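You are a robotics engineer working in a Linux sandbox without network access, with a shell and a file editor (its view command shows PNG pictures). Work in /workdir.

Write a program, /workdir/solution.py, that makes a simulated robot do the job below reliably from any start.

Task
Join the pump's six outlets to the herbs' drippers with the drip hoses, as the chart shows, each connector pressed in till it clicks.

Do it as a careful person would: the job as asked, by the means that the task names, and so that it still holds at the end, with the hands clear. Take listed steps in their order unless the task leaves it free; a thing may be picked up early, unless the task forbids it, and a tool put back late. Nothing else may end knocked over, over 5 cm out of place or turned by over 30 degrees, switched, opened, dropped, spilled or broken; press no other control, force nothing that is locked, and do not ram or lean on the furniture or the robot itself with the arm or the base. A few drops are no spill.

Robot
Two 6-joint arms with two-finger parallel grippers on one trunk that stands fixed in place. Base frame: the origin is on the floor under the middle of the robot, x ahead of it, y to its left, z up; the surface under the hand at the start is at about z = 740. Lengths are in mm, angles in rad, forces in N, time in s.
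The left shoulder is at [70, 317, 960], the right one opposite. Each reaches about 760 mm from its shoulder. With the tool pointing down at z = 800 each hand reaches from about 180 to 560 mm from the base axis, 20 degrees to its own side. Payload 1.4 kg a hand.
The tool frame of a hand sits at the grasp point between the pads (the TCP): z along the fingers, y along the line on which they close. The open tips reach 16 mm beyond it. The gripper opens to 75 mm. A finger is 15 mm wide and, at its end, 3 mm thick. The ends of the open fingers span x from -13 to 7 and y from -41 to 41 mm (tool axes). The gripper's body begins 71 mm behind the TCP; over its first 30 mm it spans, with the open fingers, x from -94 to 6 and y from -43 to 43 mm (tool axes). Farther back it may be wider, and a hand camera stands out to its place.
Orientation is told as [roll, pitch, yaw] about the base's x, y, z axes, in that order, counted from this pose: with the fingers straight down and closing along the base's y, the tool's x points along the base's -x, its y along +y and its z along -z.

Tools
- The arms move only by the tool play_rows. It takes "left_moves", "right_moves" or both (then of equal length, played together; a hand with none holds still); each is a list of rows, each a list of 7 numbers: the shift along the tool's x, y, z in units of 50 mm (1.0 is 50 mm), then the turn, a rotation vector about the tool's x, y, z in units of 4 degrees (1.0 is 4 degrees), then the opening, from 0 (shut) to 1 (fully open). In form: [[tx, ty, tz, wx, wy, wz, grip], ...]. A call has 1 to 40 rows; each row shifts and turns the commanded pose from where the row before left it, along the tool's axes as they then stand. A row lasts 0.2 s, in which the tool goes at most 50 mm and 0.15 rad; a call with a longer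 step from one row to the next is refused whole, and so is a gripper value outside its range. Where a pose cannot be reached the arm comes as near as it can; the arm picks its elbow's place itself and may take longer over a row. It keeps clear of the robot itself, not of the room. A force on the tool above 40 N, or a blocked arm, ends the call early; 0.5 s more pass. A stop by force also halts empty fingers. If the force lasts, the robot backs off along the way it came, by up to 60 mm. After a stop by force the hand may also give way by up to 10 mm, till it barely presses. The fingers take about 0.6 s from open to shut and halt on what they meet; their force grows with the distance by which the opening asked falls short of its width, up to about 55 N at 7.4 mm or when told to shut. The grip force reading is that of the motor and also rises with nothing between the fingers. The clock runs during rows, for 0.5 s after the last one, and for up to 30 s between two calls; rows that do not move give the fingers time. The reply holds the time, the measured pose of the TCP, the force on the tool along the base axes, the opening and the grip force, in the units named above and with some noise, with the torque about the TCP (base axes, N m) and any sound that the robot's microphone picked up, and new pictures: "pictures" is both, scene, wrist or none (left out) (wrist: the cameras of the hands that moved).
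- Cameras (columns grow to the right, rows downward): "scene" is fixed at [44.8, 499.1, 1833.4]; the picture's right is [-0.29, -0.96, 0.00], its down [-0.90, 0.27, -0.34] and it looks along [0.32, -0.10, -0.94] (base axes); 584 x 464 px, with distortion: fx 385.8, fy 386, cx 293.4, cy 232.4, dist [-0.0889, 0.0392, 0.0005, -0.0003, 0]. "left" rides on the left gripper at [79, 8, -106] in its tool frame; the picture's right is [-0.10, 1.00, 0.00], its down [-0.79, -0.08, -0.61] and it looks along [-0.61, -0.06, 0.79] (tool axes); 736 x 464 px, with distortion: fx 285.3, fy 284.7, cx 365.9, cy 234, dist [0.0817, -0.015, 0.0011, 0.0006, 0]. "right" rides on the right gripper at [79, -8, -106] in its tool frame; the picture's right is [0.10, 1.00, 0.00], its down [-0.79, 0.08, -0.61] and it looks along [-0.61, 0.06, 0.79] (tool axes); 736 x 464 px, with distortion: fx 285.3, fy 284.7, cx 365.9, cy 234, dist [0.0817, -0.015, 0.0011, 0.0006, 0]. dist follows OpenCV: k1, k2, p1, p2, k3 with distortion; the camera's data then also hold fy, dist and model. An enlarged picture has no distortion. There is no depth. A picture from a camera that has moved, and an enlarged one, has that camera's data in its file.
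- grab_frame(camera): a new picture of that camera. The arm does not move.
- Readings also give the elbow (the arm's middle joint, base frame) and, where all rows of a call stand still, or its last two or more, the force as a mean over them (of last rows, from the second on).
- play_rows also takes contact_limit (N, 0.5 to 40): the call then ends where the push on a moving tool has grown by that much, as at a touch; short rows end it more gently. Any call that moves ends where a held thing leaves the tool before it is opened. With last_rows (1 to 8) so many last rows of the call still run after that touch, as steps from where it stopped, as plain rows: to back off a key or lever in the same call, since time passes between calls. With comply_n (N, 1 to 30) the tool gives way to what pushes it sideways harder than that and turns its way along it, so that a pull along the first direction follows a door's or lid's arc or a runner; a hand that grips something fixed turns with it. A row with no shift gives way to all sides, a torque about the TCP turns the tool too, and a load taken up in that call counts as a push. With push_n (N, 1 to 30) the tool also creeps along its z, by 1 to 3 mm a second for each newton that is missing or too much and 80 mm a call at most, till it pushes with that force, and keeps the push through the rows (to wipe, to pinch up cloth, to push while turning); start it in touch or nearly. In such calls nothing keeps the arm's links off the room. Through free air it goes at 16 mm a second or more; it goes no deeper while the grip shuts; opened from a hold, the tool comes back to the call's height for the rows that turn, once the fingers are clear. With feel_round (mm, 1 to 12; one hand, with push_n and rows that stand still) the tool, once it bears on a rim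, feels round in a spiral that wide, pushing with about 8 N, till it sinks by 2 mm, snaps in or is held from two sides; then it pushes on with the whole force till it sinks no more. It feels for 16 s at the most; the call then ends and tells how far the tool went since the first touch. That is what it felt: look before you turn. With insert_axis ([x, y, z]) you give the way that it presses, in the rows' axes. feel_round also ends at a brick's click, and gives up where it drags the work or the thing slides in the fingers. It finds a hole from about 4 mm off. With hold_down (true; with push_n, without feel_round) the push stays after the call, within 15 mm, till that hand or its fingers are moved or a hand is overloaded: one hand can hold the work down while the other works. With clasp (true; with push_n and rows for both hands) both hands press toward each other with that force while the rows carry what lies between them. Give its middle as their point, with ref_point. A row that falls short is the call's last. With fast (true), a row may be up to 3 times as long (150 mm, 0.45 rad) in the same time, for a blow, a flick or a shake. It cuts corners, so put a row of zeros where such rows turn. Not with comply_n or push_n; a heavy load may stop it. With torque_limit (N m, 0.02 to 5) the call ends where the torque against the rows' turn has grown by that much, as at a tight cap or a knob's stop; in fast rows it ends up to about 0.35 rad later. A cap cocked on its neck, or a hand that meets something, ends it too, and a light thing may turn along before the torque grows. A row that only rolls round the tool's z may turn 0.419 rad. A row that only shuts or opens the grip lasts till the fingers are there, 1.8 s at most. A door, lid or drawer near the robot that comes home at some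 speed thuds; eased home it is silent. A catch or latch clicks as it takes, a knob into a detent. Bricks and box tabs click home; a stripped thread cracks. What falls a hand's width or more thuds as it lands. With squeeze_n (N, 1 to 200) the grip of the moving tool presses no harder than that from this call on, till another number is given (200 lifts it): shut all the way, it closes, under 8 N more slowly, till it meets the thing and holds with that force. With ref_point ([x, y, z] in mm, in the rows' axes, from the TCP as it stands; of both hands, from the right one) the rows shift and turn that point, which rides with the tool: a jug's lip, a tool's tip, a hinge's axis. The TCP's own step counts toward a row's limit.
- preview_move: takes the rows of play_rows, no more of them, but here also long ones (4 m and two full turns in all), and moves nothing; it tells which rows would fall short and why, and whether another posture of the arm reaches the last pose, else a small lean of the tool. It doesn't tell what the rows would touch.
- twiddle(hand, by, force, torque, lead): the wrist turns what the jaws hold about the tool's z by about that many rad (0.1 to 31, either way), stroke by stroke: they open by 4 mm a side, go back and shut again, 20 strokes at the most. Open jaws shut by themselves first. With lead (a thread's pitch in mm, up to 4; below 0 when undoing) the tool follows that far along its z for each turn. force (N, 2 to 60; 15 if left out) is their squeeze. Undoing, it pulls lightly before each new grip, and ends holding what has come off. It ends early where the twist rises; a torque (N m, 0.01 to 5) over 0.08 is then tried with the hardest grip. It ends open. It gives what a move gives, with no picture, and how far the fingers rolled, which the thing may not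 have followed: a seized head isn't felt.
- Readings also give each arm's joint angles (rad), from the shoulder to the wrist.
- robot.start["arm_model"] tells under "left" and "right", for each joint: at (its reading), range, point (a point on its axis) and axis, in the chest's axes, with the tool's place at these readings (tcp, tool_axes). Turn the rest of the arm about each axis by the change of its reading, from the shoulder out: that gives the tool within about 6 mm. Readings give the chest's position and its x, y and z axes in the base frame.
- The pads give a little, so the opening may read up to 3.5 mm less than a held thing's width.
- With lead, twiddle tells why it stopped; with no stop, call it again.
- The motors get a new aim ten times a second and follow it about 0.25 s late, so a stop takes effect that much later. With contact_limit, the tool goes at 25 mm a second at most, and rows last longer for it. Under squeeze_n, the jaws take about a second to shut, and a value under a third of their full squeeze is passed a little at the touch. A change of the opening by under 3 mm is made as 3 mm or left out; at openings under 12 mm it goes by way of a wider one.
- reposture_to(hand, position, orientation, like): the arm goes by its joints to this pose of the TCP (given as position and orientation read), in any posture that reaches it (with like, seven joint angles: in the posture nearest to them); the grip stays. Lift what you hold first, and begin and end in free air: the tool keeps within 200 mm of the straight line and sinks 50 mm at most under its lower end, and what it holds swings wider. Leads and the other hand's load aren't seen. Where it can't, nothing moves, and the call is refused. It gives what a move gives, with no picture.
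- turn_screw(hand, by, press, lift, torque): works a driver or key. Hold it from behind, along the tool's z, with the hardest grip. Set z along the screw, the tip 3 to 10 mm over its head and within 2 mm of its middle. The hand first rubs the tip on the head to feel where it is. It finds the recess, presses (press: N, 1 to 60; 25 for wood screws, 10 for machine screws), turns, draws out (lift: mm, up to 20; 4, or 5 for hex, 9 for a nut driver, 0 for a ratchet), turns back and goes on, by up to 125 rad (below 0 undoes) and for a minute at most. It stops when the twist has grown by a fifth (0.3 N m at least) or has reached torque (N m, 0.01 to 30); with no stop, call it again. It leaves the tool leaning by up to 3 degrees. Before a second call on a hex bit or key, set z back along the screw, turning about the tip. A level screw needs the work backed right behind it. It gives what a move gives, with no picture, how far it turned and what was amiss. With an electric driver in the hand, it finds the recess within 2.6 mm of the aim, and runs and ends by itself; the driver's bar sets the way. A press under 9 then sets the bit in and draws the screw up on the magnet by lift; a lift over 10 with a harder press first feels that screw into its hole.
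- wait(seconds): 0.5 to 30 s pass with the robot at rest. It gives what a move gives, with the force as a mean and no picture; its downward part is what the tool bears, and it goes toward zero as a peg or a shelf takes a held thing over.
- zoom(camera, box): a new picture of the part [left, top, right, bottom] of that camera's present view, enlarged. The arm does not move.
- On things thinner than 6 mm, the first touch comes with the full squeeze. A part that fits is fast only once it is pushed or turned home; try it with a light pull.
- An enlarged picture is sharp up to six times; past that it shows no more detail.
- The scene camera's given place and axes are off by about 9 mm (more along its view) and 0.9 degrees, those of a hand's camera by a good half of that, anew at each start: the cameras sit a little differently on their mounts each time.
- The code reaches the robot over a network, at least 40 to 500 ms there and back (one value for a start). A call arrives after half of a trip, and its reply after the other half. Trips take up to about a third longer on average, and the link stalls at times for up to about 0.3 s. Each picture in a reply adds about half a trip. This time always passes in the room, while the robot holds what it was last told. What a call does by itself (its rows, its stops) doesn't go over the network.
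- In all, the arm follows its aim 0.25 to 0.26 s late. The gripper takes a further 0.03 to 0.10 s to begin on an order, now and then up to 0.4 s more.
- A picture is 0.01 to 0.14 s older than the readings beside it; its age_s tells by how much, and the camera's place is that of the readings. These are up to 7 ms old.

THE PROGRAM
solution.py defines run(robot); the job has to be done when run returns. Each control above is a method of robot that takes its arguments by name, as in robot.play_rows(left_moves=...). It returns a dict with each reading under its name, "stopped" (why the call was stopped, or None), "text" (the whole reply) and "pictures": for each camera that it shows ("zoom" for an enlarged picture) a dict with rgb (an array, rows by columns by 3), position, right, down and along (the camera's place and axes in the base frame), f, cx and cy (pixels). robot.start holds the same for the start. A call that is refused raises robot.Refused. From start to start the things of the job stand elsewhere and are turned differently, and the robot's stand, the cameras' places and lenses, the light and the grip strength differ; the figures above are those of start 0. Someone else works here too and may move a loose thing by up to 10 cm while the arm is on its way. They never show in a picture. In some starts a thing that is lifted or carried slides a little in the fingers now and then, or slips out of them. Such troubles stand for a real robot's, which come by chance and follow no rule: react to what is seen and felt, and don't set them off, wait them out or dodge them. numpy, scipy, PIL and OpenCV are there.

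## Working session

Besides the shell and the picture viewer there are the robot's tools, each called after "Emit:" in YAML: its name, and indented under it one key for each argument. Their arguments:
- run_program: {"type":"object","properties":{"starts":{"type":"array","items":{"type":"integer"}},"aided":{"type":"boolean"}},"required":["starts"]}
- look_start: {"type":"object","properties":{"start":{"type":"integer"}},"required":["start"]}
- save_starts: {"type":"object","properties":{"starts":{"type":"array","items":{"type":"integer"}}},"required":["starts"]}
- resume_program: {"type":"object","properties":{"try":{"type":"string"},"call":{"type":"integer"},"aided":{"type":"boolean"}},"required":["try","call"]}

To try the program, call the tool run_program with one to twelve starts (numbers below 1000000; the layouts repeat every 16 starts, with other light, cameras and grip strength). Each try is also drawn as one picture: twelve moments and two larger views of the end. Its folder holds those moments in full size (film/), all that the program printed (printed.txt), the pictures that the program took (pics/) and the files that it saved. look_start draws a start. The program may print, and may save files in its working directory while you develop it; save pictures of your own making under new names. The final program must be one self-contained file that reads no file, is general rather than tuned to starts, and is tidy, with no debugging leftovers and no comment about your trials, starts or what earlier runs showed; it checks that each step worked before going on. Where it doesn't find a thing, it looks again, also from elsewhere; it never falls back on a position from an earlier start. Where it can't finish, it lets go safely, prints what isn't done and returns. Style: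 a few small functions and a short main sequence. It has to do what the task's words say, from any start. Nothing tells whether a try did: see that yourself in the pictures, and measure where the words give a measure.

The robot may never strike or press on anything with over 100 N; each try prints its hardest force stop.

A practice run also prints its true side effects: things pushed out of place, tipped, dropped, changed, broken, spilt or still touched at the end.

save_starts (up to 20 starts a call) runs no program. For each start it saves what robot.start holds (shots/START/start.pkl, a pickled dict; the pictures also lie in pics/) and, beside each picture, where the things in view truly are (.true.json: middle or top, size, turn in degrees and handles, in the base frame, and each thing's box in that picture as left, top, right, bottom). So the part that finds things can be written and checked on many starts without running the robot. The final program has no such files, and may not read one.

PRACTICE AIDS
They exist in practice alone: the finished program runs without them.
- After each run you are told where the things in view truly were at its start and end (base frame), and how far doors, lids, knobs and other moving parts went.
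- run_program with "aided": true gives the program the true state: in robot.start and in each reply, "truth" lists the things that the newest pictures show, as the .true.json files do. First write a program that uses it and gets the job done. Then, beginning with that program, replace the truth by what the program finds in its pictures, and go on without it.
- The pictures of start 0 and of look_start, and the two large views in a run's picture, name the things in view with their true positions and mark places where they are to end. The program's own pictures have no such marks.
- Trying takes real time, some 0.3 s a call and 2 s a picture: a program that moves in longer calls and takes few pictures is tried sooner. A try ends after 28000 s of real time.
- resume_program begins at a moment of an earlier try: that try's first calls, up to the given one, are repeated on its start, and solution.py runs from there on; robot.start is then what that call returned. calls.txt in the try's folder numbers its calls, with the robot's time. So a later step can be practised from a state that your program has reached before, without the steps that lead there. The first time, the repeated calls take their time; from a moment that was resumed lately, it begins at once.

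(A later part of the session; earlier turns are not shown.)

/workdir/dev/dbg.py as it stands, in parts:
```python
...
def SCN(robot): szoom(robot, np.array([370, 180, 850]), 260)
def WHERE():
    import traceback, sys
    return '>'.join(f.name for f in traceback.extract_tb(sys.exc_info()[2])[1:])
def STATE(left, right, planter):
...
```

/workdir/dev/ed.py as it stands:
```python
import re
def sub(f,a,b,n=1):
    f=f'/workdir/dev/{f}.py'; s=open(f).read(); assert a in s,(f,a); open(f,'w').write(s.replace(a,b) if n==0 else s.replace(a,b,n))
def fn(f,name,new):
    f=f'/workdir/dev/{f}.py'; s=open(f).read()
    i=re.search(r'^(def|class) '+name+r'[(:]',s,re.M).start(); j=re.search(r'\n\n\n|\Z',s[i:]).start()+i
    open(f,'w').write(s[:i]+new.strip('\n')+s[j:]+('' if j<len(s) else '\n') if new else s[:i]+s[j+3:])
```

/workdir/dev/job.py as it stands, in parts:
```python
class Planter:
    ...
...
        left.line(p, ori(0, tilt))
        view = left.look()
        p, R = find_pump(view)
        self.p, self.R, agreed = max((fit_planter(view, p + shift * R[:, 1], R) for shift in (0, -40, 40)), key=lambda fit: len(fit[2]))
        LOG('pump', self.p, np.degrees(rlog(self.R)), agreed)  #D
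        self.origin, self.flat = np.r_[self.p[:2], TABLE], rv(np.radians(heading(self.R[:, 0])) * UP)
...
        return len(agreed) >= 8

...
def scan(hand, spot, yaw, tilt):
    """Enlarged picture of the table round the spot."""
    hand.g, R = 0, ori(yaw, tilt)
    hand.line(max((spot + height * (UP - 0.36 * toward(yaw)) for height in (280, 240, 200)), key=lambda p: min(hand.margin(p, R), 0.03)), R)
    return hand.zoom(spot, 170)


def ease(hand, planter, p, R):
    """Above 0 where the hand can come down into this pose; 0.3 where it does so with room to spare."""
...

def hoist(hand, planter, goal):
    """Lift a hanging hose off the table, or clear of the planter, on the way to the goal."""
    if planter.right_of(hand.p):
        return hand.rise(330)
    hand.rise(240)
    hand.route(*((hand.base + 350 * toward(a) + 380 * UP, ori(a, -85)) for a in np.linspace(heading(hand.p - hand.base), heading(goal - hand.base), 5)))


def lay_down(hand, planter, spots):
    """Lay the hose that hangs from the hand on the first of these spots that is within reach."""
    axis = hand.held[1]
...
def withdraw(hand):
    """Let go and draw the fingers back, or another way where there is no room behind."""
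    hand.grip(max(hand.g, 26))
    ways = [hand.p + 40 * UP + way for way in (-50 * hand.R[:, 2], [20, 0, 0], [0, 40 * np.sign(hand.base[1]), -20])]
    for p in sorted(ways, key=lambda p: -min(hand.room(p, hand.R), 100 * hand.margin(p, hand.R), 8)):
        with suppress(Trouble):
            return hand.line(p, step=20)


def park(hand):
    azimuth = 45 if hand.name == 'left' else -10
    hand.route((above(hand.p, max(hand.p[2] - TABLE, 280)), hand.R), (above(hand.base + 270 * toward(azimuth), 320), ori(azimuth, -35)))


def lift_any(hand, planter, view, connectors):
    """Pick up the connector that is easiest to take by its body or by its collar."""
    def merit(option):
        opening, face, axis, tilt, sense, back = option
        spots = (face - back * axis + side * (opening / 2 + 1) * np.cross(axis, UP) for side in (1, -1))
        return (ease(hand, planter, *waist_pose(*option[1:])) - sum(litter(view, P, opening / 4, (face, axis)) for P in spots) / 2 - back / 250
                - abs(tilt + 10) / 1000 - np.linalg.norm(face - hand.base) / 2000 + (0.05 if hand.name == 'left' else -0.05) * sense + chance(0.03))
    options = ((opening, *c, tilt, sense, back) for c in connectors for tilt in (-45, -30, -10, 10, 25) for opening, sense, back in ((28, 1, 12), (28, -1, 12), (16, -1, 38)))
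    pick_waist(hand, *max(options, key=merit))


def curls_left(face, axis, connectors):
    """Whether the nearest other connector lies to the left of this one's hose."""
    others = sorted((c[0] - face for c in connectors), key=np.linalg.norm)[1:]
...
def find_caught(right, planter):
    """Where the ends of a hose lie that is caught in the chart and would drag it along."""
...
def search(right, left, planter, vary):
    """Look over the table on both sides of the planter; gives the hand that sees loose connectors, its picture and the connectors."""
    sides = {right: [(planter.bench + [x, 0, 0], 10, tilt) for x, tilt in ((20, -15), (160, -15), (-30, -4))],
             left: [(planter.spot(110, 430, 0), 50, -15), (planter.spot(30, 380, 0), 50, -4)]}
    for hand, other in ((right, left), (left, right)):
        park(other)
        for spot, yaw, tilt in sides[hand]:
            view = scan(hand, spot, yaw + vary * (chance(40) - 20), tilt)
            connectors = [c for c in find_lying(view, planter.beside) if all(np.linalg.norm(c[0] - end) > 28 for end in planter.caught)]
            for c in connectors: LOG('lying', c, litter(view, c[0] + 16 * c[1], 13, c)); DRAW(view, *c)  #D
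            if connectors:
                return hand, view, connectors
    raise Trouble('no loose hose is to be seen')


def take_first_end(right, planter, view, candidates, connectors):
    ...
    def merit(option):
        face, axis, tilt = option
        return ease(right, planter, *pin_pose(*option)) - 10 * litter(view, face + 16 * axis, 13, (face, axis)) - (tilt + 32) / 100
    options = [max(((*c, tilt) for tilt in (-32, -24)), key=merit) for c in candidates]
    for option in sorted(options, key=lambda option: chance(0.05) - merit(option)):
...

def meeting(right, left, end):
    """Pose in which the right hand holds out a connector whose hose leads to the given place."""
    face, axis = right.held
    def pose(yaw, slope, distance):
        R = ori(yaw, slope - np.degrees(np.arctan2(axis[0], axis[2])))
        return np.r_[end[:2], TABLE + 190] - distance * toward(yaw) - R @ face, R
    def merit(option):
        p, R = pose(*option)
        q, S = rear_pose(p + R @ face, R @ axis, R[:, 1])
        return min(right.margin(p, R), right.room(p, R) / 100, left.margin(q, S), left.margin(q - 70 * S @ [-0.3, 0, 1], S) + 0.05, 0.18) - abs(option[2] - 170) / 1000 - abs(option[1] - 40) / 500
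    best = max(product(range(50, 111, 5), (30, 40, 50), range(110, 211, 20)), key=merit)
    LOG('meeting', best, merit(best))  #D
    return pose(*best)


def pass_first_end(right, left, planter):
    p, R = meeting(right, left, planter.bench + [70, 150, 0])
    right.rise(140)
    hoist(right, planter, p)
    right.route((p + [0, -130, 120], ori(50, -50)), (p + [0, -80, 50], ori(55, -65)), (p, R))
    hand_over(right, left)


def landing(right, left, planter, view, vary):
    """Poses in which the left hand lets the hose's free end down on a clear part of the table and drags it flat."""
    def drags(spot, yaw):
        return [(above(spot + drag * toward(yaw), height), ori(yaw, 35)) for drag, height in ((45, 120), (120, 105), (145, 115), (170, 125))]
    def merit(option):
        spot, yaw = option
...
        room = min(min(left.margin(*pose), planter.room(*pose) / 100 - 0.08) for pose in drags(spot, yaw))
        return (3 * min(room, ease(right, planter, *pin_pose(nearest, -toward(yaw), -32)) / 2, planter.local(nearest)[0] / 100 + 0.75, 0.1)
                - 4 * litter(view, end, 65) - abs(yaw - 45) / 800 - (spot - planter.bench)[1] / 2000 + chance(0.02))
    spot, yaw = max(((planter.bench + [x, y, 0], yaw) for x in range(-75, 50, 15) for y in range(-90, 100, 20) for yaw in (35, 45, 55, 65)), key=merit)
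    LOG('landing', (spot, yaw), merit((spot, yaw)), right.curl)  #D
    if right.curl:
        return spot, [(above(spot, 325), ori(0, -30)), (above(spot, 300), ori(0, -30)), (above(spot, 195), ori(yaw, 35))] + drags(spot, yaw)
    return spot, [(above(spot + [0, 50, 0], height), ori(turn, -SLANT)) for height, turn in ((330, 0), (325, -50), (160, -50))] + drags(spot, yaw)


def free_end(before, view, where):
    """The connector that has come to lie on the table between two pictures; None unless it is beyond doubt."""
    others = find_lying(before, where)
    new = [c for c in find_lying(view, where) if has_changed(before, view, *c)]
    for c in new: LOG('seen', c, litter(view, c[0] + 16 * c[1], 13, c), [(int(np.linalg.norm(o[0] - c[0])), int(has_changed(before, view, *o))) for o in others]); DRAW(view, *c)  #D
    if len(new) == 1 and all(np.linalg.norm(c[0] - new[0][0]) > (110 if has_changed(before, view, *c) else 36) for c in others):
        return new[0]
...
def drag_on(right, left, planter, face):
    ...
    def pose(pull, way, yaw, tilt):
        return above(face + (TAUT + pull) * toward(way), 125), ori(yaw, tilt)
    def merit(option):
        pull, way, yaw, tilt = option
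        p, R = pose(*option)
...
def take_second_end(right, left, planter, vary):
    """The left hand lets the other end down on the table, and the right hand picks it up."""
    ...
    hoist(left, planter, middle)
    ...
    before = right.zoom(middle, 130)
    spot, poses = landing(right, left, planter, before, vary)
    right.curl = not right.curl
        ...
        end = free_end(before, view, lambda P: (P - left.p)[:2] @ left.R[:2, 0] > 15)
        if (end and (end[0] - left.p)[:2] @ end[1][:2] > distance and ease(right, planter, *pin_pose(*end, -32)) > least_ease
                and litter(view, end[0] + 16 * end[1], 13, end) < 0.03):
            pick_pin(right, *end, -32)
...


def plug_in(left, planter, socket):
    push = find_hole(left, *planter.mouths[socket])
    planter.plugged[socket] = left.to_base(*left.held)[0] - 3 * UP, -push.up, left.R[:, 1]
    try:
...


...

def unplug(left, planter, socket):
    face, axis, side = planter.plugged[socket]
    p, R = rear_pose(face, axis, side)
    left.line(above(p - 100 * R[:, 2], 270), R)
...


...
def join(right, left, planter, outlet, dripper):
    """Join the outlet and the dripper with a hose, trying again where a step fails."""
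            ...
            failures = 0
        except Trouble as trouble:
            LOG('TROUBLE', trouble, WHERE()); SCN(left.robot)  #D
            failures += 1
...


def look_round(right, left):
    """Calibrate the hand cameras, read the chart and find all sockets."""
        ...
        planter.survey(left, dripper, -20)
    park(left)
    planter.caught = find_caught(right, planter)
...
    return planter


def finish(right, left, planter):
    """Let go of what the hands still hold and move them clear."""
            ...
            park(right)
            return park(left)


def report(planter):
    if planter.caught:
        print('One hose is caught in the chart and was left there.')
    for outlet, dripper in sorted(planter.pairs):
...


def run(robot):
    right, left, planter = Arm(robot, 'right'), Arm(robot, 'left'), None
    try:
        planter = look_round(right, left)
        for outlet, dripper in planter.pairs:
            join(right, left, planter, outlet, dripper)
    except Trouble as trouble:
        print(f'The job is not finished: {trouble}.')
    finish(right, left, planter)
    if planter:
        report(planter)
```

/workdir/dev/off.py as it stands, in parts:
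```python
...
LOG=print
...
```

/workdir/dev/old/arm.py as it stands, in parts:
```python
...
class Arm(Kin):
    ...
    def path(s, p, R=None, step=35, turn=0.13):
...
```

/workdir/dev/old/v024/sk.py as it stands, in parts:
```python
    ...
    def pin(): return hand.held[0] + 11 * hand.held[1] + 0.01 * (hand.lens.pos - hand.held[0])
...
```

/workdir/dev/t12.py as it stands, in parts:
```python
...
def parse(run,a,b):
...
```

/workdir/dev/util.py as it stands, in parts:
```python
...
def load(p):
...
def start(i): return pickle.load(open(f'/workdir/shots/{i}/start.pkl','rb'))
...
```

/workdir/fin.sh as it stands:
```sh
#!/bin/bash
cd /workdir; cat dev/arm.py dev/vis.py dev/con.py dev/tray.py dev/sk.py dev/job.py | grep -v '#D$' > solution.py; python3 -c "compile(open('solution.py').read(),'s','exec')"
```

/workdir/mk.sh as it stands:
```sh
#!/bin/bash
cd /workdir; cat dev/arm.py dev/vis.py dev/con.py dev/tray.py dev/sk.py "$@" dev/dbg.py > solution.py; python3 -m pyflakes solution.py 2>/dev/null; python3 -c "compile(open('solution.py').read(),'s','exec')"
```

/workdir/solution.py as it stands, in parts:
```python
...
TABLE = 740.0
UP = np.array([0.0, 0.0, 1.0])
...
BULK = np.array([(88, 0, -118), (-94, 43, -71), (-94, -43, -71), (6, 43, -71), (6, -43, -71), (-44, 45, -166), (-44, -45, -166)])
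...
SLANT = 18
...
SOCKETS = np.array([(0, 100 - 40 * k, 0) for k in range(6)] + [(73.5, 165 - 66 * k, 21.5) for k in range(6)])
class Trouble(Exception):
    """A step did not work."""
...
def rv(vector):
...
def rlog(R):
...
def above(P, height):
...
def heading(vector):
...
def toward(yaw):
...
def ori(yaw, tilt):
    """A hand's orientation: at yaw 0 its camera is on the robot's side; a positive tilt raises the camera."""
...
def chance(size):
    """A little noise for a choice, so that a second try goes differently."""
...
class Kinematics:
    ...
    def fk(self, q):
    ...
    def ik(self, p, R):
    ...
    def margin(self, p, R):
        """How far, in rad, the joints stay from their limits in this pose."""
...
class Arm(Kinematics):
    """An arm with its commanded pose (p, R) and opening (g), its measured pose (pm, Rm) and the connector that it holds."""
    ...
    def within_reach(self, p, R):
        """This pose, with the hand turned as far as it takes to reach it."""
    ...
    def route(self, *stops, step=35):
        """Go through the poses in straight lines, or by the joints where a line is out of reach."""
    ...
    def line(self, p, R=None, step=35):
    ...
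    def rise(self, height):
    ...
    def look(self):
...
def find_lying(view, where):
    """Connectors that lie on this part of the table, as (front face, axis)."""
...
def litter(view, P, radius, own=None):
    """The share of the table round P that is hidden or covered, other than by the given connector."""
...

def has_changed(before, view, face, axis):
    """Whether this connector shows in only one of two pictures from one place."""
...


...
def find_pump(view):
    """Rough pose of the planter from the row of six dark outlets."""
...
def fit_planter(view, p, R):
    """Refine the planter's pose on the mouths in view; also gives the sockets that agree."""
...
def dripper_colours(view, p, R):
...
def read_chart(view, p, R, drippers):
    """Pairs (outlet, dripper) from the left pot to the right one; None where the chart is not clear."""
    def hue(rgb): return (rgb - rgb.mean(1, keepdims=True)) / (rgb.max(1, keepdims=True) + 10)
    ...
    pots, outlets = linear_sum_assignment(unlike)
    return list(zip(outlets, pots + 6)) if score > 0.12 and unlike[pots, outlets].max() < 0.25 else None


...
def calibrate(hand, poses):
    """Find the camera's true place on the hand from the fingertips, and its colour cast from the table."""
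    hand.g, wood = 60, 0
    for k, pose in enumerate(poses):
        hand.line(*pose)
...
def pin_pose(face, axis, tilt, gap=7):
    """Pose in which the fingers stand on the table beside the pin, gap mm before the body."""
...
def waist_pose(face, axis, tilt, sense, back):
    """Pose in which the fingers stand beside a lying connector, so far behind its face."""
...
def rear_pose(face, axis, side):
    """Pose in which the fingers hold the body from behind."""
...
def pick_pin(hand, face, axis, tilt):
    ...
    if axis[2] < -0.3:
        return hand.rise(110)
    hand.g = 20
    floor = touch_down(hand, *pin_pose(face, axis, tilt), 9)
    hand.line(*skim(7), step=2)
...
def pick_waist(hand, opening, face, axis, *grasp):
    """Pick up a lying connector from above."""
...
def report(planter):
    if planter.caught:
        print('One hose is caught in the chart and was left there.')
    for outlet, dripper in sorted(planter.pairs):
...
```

```bash
cd /workdir && grep -ah "\] survey" runs/04[23]_start*/log.txt | python3 -c "
import sys,re,collections
c=collections.Counter(); own=0; mx=[]
for l in sys.stdin:
    ag=re.findall(r'\[([^\]]*)\]',l); s=int(l.split()[2]); a=list(map(int,ag[-1].split())); c[len(a)]+=1; own+=s not in a
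print(sorted(c.items()),own)"
```

```text
[(2, 1), (3, 24), (4, 9), (5, 13), (6, 5), (7, 55), (8, 92), (9, 24), (10, 34), (11, 13), (12, 6)] 1
```

```bash
cd /workdir && cat > tmp/p48.py <<'E'
import sys; sys.path.insert(0,'/workdir/dev')
from ed import *
fn('job','Planter','''
# ---- The job

class Planter:
    """The tray with the pump and the pots, the chart behind it, and how far the job has got.

    The bench is the part of the table on its right that both hands reach.
    """

    def __init__(self):
        self.p = self.R = self.flat = self.bench = self.colours = None
        self.pairs, self.mouths, self.plugged, self.clicked, self.caught = [], {}, {}, set(), []

    def find(self, left):
        """Find the pump, read the chart and note all sockets; looks from other places as long as that fails."""
        left.g = 75
        for x, y in ((230, 330), (290, 260), (230, 400), (215, 270), (300, 370)):
            if self.locate(left, np.array([x, y, 1010]), -15) and self.locate(left, self.spot(30, (y - 330) / 3, 190), -10):
                if self.read(left) and self.survey_all(left):
                    self.bench = self.spot(30, -400, 0)
                    self.bench[0] = np.clip(self.bench[0], 330, 370)
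                    return
                left.rise(240)
        raise Trouble('the pump or its chart is not to be seen')

    def locate(self, left, p, tilt):
        left.line(p, ori(0, tilt))
        view = left.look()
        p, R = find_pump(view)
        fits = [fit_planter(view, p + shift * R[:, 1], R) for shift in (0, -40, 40)]
        self.p, self.R, agreed = max(fits, key=lambda fit: len(fit[2]))
        LOG('pump', self.p, np.degrees(rlog(self.R)), [fit[2] for fit in fits])  #D
        self.flat = rv(np.radians(heading(self.R[:, 0])) * UP)
        self.colours = dripper_colours(view, self.p, self.R)
        return len(agreed) >= 8

    def read(self, left):
        left.line(self.spot(40, 0, 240), ori(0, -32))
        self.pairs = read_chart(left.look(), self.p, self.R, self.colours)
        return bool(self.pairs)

    def survey(self, left, socket, wish):
        """Note where the socket's mouth seems to be for a hand that is about to plug it, at a yaw near the one wished."""
        mouth = self.p + self.R @ SOCKETS[socket]
        yaw = max(wish + np.arange(-50, 51, 5),
                  key=lambda yaw: min(left.room(mouth + 100 * UP, ori(yaw, -SLANT)), 20) - abs(yaw - wish) / 100)
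        R = ori(yaw, -SLANT)
        over = [(above(left.p, 240), left.R), (above(mouth, 240), R)] if socket < 7 else []
        left.route(*over, (mouth + 38 * UP, R))
        self.p, self.R, agreed = fit_planter(left.look(), self.p, self.R)
        LOG('survey', socket, yaw, self.p + self.R @ SOCKETS[socket] - mouth, np.degrees(rlog(self.R)), agreed)  #D
        self.mouths[socket] = self.p + self.R @ SOCKETS[socket], self.R, yaw
        return len(agreed) >= 2

    def survey_all(self, left):
        wishes = [(a, np.clip(heading(self.flat @ (SOCKETS[b] - SOCKETS[a])), -50, 50)) for a, b in self.pairs]
        return all(self.survey(left, *wish) for wish in wishes + [(dripper, -20) for _, dripper in self.pairs])

    def spot(self, back, left, height):
        return above(self.p, 0) + self.flat @ [back, left, height]

    def local(self, P):
        return (P - above(self.p, 0)) @ self.flat

    def beside(self, P):
        return abs(self.local(P)[1]) > 205

    def near_bench(self, hand):
        """Spots on which this hand can lay a connector for the right hand to take by its pin."""
        xs = (30, 0, -30) if hand.name == 'left' else (75, 100)
        return [self.bench + [x, y, 0] for y in range(-50, 60, 20) for x in xs]

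    def room(self, p, R):
        """How far a hand in this pose stays from the pots and the chart."""
        back, left, height = self.local(p + BULK @ R.T).T
        top = np.interp(back, [-110, -20, 60, 230, 340, 450], [0, 90, 110, 110, 255, 0])
        return np.maximum(np.abs(left) - 205, height - top).min()
'''.replace("above(self.p, 0)","self.origin").replace("self.flat = rv(","self.origin, self.flat = above(self.p, 0), rv(").replace("self.p = self.R = self.flat","self.p = self.R = self.origin = self.flat"))
sub('tray',"; None where the chart is not clear.","; none where the chart is not clear.")
sub('tray',"< 0.25 else None","< 0.25 else []")
sub('job',"""    hand.line(max((spot + height * (UP - 0.36 * toward(yaw)) for height in (280, 240, 200)), key=lambda p: min(hand.margin(p, R), 0.03)), R)
""","""    places = [spot + height * (UP - 0.36 * toward(yaw)) for height in (280, 240, 200)]
    hand.line(max(places, key=lambda p: min(hand.margin(p, R), 0.03)), R)
""")
fn('job','hoist','''
def hoist(hand, planter, goal):
    """Lift a hanging hose off the table, or clear of the planter, on the way to the goal."""
    if planter.local(hand.p)[1] < -230:
        hand.rise(330)
    else:
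        hand.rise(240)
        azimuths = np.linspace(heading(hand.p - hand.base), heading(goal - hand.base), 5)
        hand.route(*((hand.base + 350 * toward(azimuth) + 380 * UP, ori(azimuth, -85)) for azimuth in azimuths))
''')
sub('job',"            return hand.line(p, step=20)\n","            hand.line(p, step=20)\n            break\n")
sub('sk',"        return hand.rise(110)\n","        hand.rise(110)\n        return\n")
fn('job','park','''
def park(hand):
    """Move a hand up and out of the other's way."""
    azimuth = 45 if hand.name == 'left' else -10
    hand.route((above(hand.p, max(hand.p[2] - TABLE, 280)), hand.R),
               (above(hand.base + 270 * toward(azimuth), 320), ori(azimuth, -35)))
''')
fn('job','lift_any','''
def lift_any(hand, planter, view, connectors):
    """Pick up the connector that is easiest to take by its body or by its collar."""
    def merit(option):
        opening, face, axis, tilt, sense, back = option
        spots = (face - back * axis + side * (opening / 2 + 1) * np.cross(axis, UP) for side in (1, -1))
        clutter = sum(litter(view, P, opening / 4, (face, axis)) for P in spots) / 2
        effort = back / 250 + abs(tilt + 10) / 1000 + np.linalg.norm(face - hand.base) / 2000
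        liking = sense * (0.05 if hand.name == 'left' else -0.05) + chance(0.03)
        return ease(hand, planter, *waist_pose(*option[1:])) - clutter - effort + liking
    grasps = product(connectors, (-45, -30, -10, 10, 25), ((28, 1, 12), (28, -1, 12), (16, -1, 38)))
    pick_waist(hand, *max(((opening, *c, tilt, sense, back) for c, tilt, (opening, sense, back) in grasps), key=merit))
''')
sub('job',"Look over the table on both sides of the planter; gives the hand that sees loose connectors, its picture and the connectors.","Look for loose connectors on both sides of the planter; gives the hand that sees some, its picture and them.")
sub('job',"""            connectors = [c for c in find_lying(view, planter.beside) if all(""","""            connectors = [c for c in find_lying(view, planter.beside)
                          if all(""")
sub('job',"""        return ease(right, planter, *pin_pose(*option)) - 10 * litter(view, face + 16 * axis, 13, (face, axis)) - (tilt + 32) / 100
""","""        return ease(right, planter, *pin_pose(*option)) - 10 * litter_at_pin(view, face, axis) - (tilt + 32) / 100
""")
sub('con',"def has_changed(","def litter_at_pin(view, face, axis):\n    return litter(view, face + 16 * axis, 13, (face, axis))\n\n\ndef has_changed(")
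fn('job','meeting','''
def meeting(right, left, end):
    """Pose in which the right hand holds out a connector whose hose leads to the given place."""
    face, axis = right.held

    def pose(yaw, slope, distance):
        R = ori(yaw, slope - np.degrees(np.arctan2(axis[0], axis[2])))
        return above(end, 190) - distance * toward(yaw) - R @ face, R

    def merit(option):
        _, slope, distance = option
        p, R = pose(*option)
        q, S = rear_pose(p + R @ face, R @ axis, R[:, 1])
        reach = min(right.margin(p, R), left.margin(q, S), left.margin(q - 70 * S @ [-0.3, 0, 1], S) + 0.05)
        return min(reach, right.room(p, R) / 100, 0.18) - abs(distance - 170) / 1000 - abs(slope - 40) / 500
    return pose(*max(product(range(50, 111, 5), (30, 40, 50), range(110, 211, 20)), key=merit))
''')
sub('job',"def pass_first_end(right, left, planter):\n",'def pass_first_end(right, left, planter):\n    """The right hand lifts the hose and gives its end to the left hand."""\n')
fn('job','landing','''
def landing(right, left, planter, view, vary):
    """Poses in which the left hand lets the hose's free end down on a clear part of the table and drags it flat."""
    def drags(spot, yaw):
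        way = (45, 120), (120, 105), (145, 115), (170, 125)
        return [(above(spot + drag * toward(yaw), height), ori(yaw, 35)) for drag, height in way]

    def merit(option):
        spot, yaw = option
        end, nearest = spot + [25, 25, 7], spot + [-20 - 35 * vary, 25, 7]
        room = min(min(left.margin(*pose), planter.room(*pose) / 100 - 0.08) for pose in drags(spot, yaw))
        grasp = ease(right, planter, *pin_pose(nearest, -toward(yaw), -32)) / 2
        return (3 * min(room, grasp, planter.local(nearest)[0] / 100 + 0.75, 0.1)
                - 4 * litter(view, end, 65) - abs(yaw - 45) / 800 - (spot - planter.bench)[1] / 2000 + chance(0.02))
    spots = [planter.bench + [x, y, 0] for x in range(-75, 50, 15) for y in range(-90, 100, 20)]
    spot, yaw = max(product(spots, (35, 45, 55, 65)), key=merit)
    LOG('landing', (spot, yaw), right.curl)  #D
    if right.curl:
        descent = [(above(spot, 325), ori(0, -30)), (above(spot, 300), ori(0, -30)), (above(spot, 195), ori(yaw, 35))]
    else:
        descent = [(above(spot + [0, 50, 0], height), ori(turn, -SLANT)) for height, turn in ((330, 0), (325, -50), (160, -50))]
    return descent + drags(spot, yaw)
''')
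sub('job',"125), ori(yaw, tilt)\n    def merit","125), ori(yaw, tilt)\n\n    def merit")
sub('job',"spot, poses = landing(","poses = landing(")
sub('job',"""        if (end and (end[0] - left.p)[:2] @ end[1][:2] > distance and ease(right, planter, *pin_pose(*end, -32)) > least_ease
                and litter(view, end[0] + 16 * end[1], 13, end) < 0.03):""","""        if (end and (end[0] - left.p)[:2] @ end[1][:2] > distance and litter_at_pin(view, *end) < 0.03
                and ease(right, planter, *pin_pose(*end, -32)) > least_ease):""")
sub('job',"def plug_in(left, planter, socket):\n",'def plug_in(left, planter, socket):\n    """Press the held connector into the socket and let go of it."""\n')
sub('job',"def unplug(left, planter, socket):\n",'def unplug(left, planter, socket):\n    """Take a hose back into the hand after its other end has slipped away."""\n')
sub('job',"        except Trouble as trouble:\n            LOG('TROUBLE', trouble, WHERE())","        except (Trouble, ValueError, left.robot.Refused):\n            LOG('TROUBLE', WHAT(), WHERE())")
sub('dbg',"def WHERE():","def WHAT():\n    import sys\n    return sys.exc_info()[1]\ndef WHERE():")
fn('job','look_round','''
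def look_round(right, left, planter):
    """Calibrate the hand cameras, read the chart and find all sockets."""
    steps = 0, 1, 2, 3, -1, 0.5, 1.5
    calibrate(right, [(np.array([300 - 12 * k, -80 - 25 * k, 930]), ori(10 + 15 * k, 0)) for k in steps])
    calibrate(left, [(np.array([300 - 12 * k, 560 + 15 * k, 930]), ori(35 + 15 * k, 0)) for k in steps])
    planter.find(left)
    park(left)
    planter.caught = find_caught(right, planter)
    STATE(left, right, planter); LOG('CAUGHT', planter.caught)  #D
''')
sub('sk',"    hand.g, wood = 60, 0\n","    hand.g, hand.offset, wood = 60, np.zeros(3), 0\n")
sub('job',"            return park(left)\n","            park(left)\n            break\n")
sub('job',"def report(planter):\n",'def report(planter):\n    """Print what is not done."""\n')
fn('job','run','''
def run(robot):
    right, left, planter = Arm(robot, 'right'), Arm(robot, 'left'), Planter()
    for _ in range(2):
        try:
            if not planter.plugged:
                look_round(right, left, planter)
            for outlet, dripper in planter.pairs:
                join(right, left, planter, outlet, dripper)
            break
        except (Trouble, ValueError, robot.Refused) as trouble:
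            print(f'The job was cut short: {trouble}.')
        finally:
            finish(right, left, planter)
    report(planter)
''')
E
python3 tmp/p48.py; ./fin.sh; awk 'length>130{print FILENAME": "$0}' solution.py; wc solution.py; cat dev/off.py | head -30
```

```text
 1378  8923 64198 solution.py
import glob,json,time,os,sys
sys.path.insert(0,'/workdir/dev'); os.chdir('/workdir/tmp')
def run(r): pass
for f in os.environ.get('PARTS','arm vis con tray sk dbg').split(): exec(open(f'/workdir/dev/{f}.py').read())
from util import load,save,start
for f in glob.glob('/workdir/tmp/d0*.jpg'): os.remove(f)
LOG=print
def pics(d,kind): return [f[:-4] for f in sorted(glob.glob(f'/workdir/runs/{d}/pics/*{kind}.png'),key=lambda f:int(f.split('/')[-1].split('_')[0]))]
def mont(cols,w): os.system(f'python3 /workdir/dev/mont.py /workdir/tmp/m.jpg {cols} {w} /workdir/tmp/d0*.jpg')
```

```bash
cd /workdir && cat > tmp/p49.py <<'E'
import sys; sys.path.insert(0,'/workdir/dev')
from ed import *
sub('job',"in planter.pairs:\n                join","in planter.pairs[:5 if planter.caught else 6]:\n                join")
sub('job',"The job was cut short: {trouble}.","A step has failed: {trouble}.")
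sub('job',"    if planter.caught:\n        print(","    if not planter.pairs:\n        print('No outlet is joined to its dripper.')\n    if planter.caught:\n        print(")
E
python3 tmp/p49.py; ./fin.sh; cat > dev/lint.py <<'E'
import symtable,builtins,ast,re
src=open('/workdir/solution.py').read(); top=symtable.symtable(src,'s','exec'); G={s.get_name() for s in top.get_symbols() if s.is_assigned() or s.is_imported() or s.is_namespace()}
def walk(t):
    for s in t.get_symbols():
        n=s.get_name()
        if s.is_global() and s.is_referenced() and n not in G and not hasattr(builtins,n): print('undefined',n,'in',t.get_name())
    for c in t.get_children(): walk(c)
walk(top)
tree=ast.parse(src)
for f in ast.walk(tree):
    if isinstance(f,ast.FunctionDef):
        if len(re.findall(r'\b'+f.name+r'\b',src))<2: print('unused def',f.name)
        st={n.id for n in ast.walk(f) if isinstance(n,ast.Name) and isinstance(n.ctx,ast.Store)}|{a.arg for a in f.args.args}
        ld={n.id for n in ast.walk(f) if isinstance(n,ast.Name) and isinstance(n.ctx,ast.Load)}
        if st-ld-{'_'}: print('unused',f.name,st-ld-{'_'})
for g in G:
    if len(re.findall(r'\b'+g+r'\b',src))<2: print('unused global',g)
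at=[n for n in ast.walk(tree) if isinstance(n,ast.Attribute) and isinstance(n.value,ast.Name) and n.value.id in('self','hand','left','right','planter','view','push','before')]
known={n.attr for n in at if isinstance(n.ctx,ast.Store)}|{f.name for f in ast.walk(tree) if isinstance(f,ast.FunctionDef)}
print('unknown attrs',{n.attr for n in at}-known)
E
python3 dev/lint.py; cat > dev/t42.py <<'E'
import sys,pickle,glob,numpy as np,os
sys.path.insert(0,'/workdir/dev'); os.chdir('/workdir/tmp')
from util import load
def mod(src):
    g={'LOG':lambda *a:0,'DRAW':lambda *a:0,'RING':lambda *a:0}; exec(src,g); return g
old=mod(''.join(open(f'/workdir/dev/old/v44/{n}.py').read() for n in 'arm vis con tray sk job'.split())); new=mod(open('/workdir/solution.py').read())
st=pickle.load(open('/workdir/shots/6/start.pkl','rb'))
class Rb: start=st
def pics(d,kind): return [f[:-4] for f in sorted(glob.glob(f'/workdir/runs/{d}/pics/*{kind}.png'),key=lambda f:int(f.split('/')[-1].split('_')[0]))]
def flat(x): return np.concatenate([flat(y) for y in x]) if isinstance(x,(list,tuple)) and len(x) else np.ravel(np.asarray(x,float))
def test(g):
    out=[]
    for n in('left','right'):
        a=g['Arm'](Rb,n); q=a.ik(np.array([350.,20,900]),g['ori'](30,-40)); out.append([q,a.fk(q),a.margin(*a.fk(q)),a.room(*a.fk(q)),a.within_reach(np.array([600.,0,1100]),g['ori'](0,0))])
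    out.append(g['find_lying'](g['View'](load(pics('043_start54','zoom')[5])),lambda P:True))
    L=pics('043_start54','left'); v=g['View'](load(L[2])); p,R,ag=g['fit_planter'](v,*g['find_pump'](v)[-2:]); out.append([p,R,ag])
    out.append(g['read_chart'](g['View'](load(L[3])),p,R,g['dripper_colours'](v,p,R)))
    return out
for a,b in zip(test(old),test(new)): print(len(flat(a)),np.abs(flat(a)-flat(b)).max())
for f in pics('043_start57','left')[1:5]:
    v=new['View'](load(f)); p,R=new['find_pump'](v); print([(x[0].round(),len(x[2])) for x in (new['fit_planter'](v,p+s*R[:,1],R) for s in(0,-40,40))])
E
python3 dev/t42.py
```

```text
unused def run
unused global run
unknown attrs set()
32 5.684341886080802e-14
32 0.0
30 0.0
24 0.0
12 0.0
[(array([253., 390., 800.]), 12), (array([255., 350., 801.]), 5), (array([251., 430., 799.]), 5)]
[(array([254., 355., 802.]), 5), (array([254., 329., 807.]), 5), (array([252., 395., 801.]), 12)]
[(array([487., 322., 841.]), 3), (array([488., 282., 841.]), 2), (array([485., 362., 840.]), 3)]
[(array([253., 391., 802.]), 12), (array([255., 351., 802.]), 5), (array([252., 431., 801.]), 5)]
```

```bash
cd /workdir && ./mk.sh dev/job.py
```

```text
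(no output)
```

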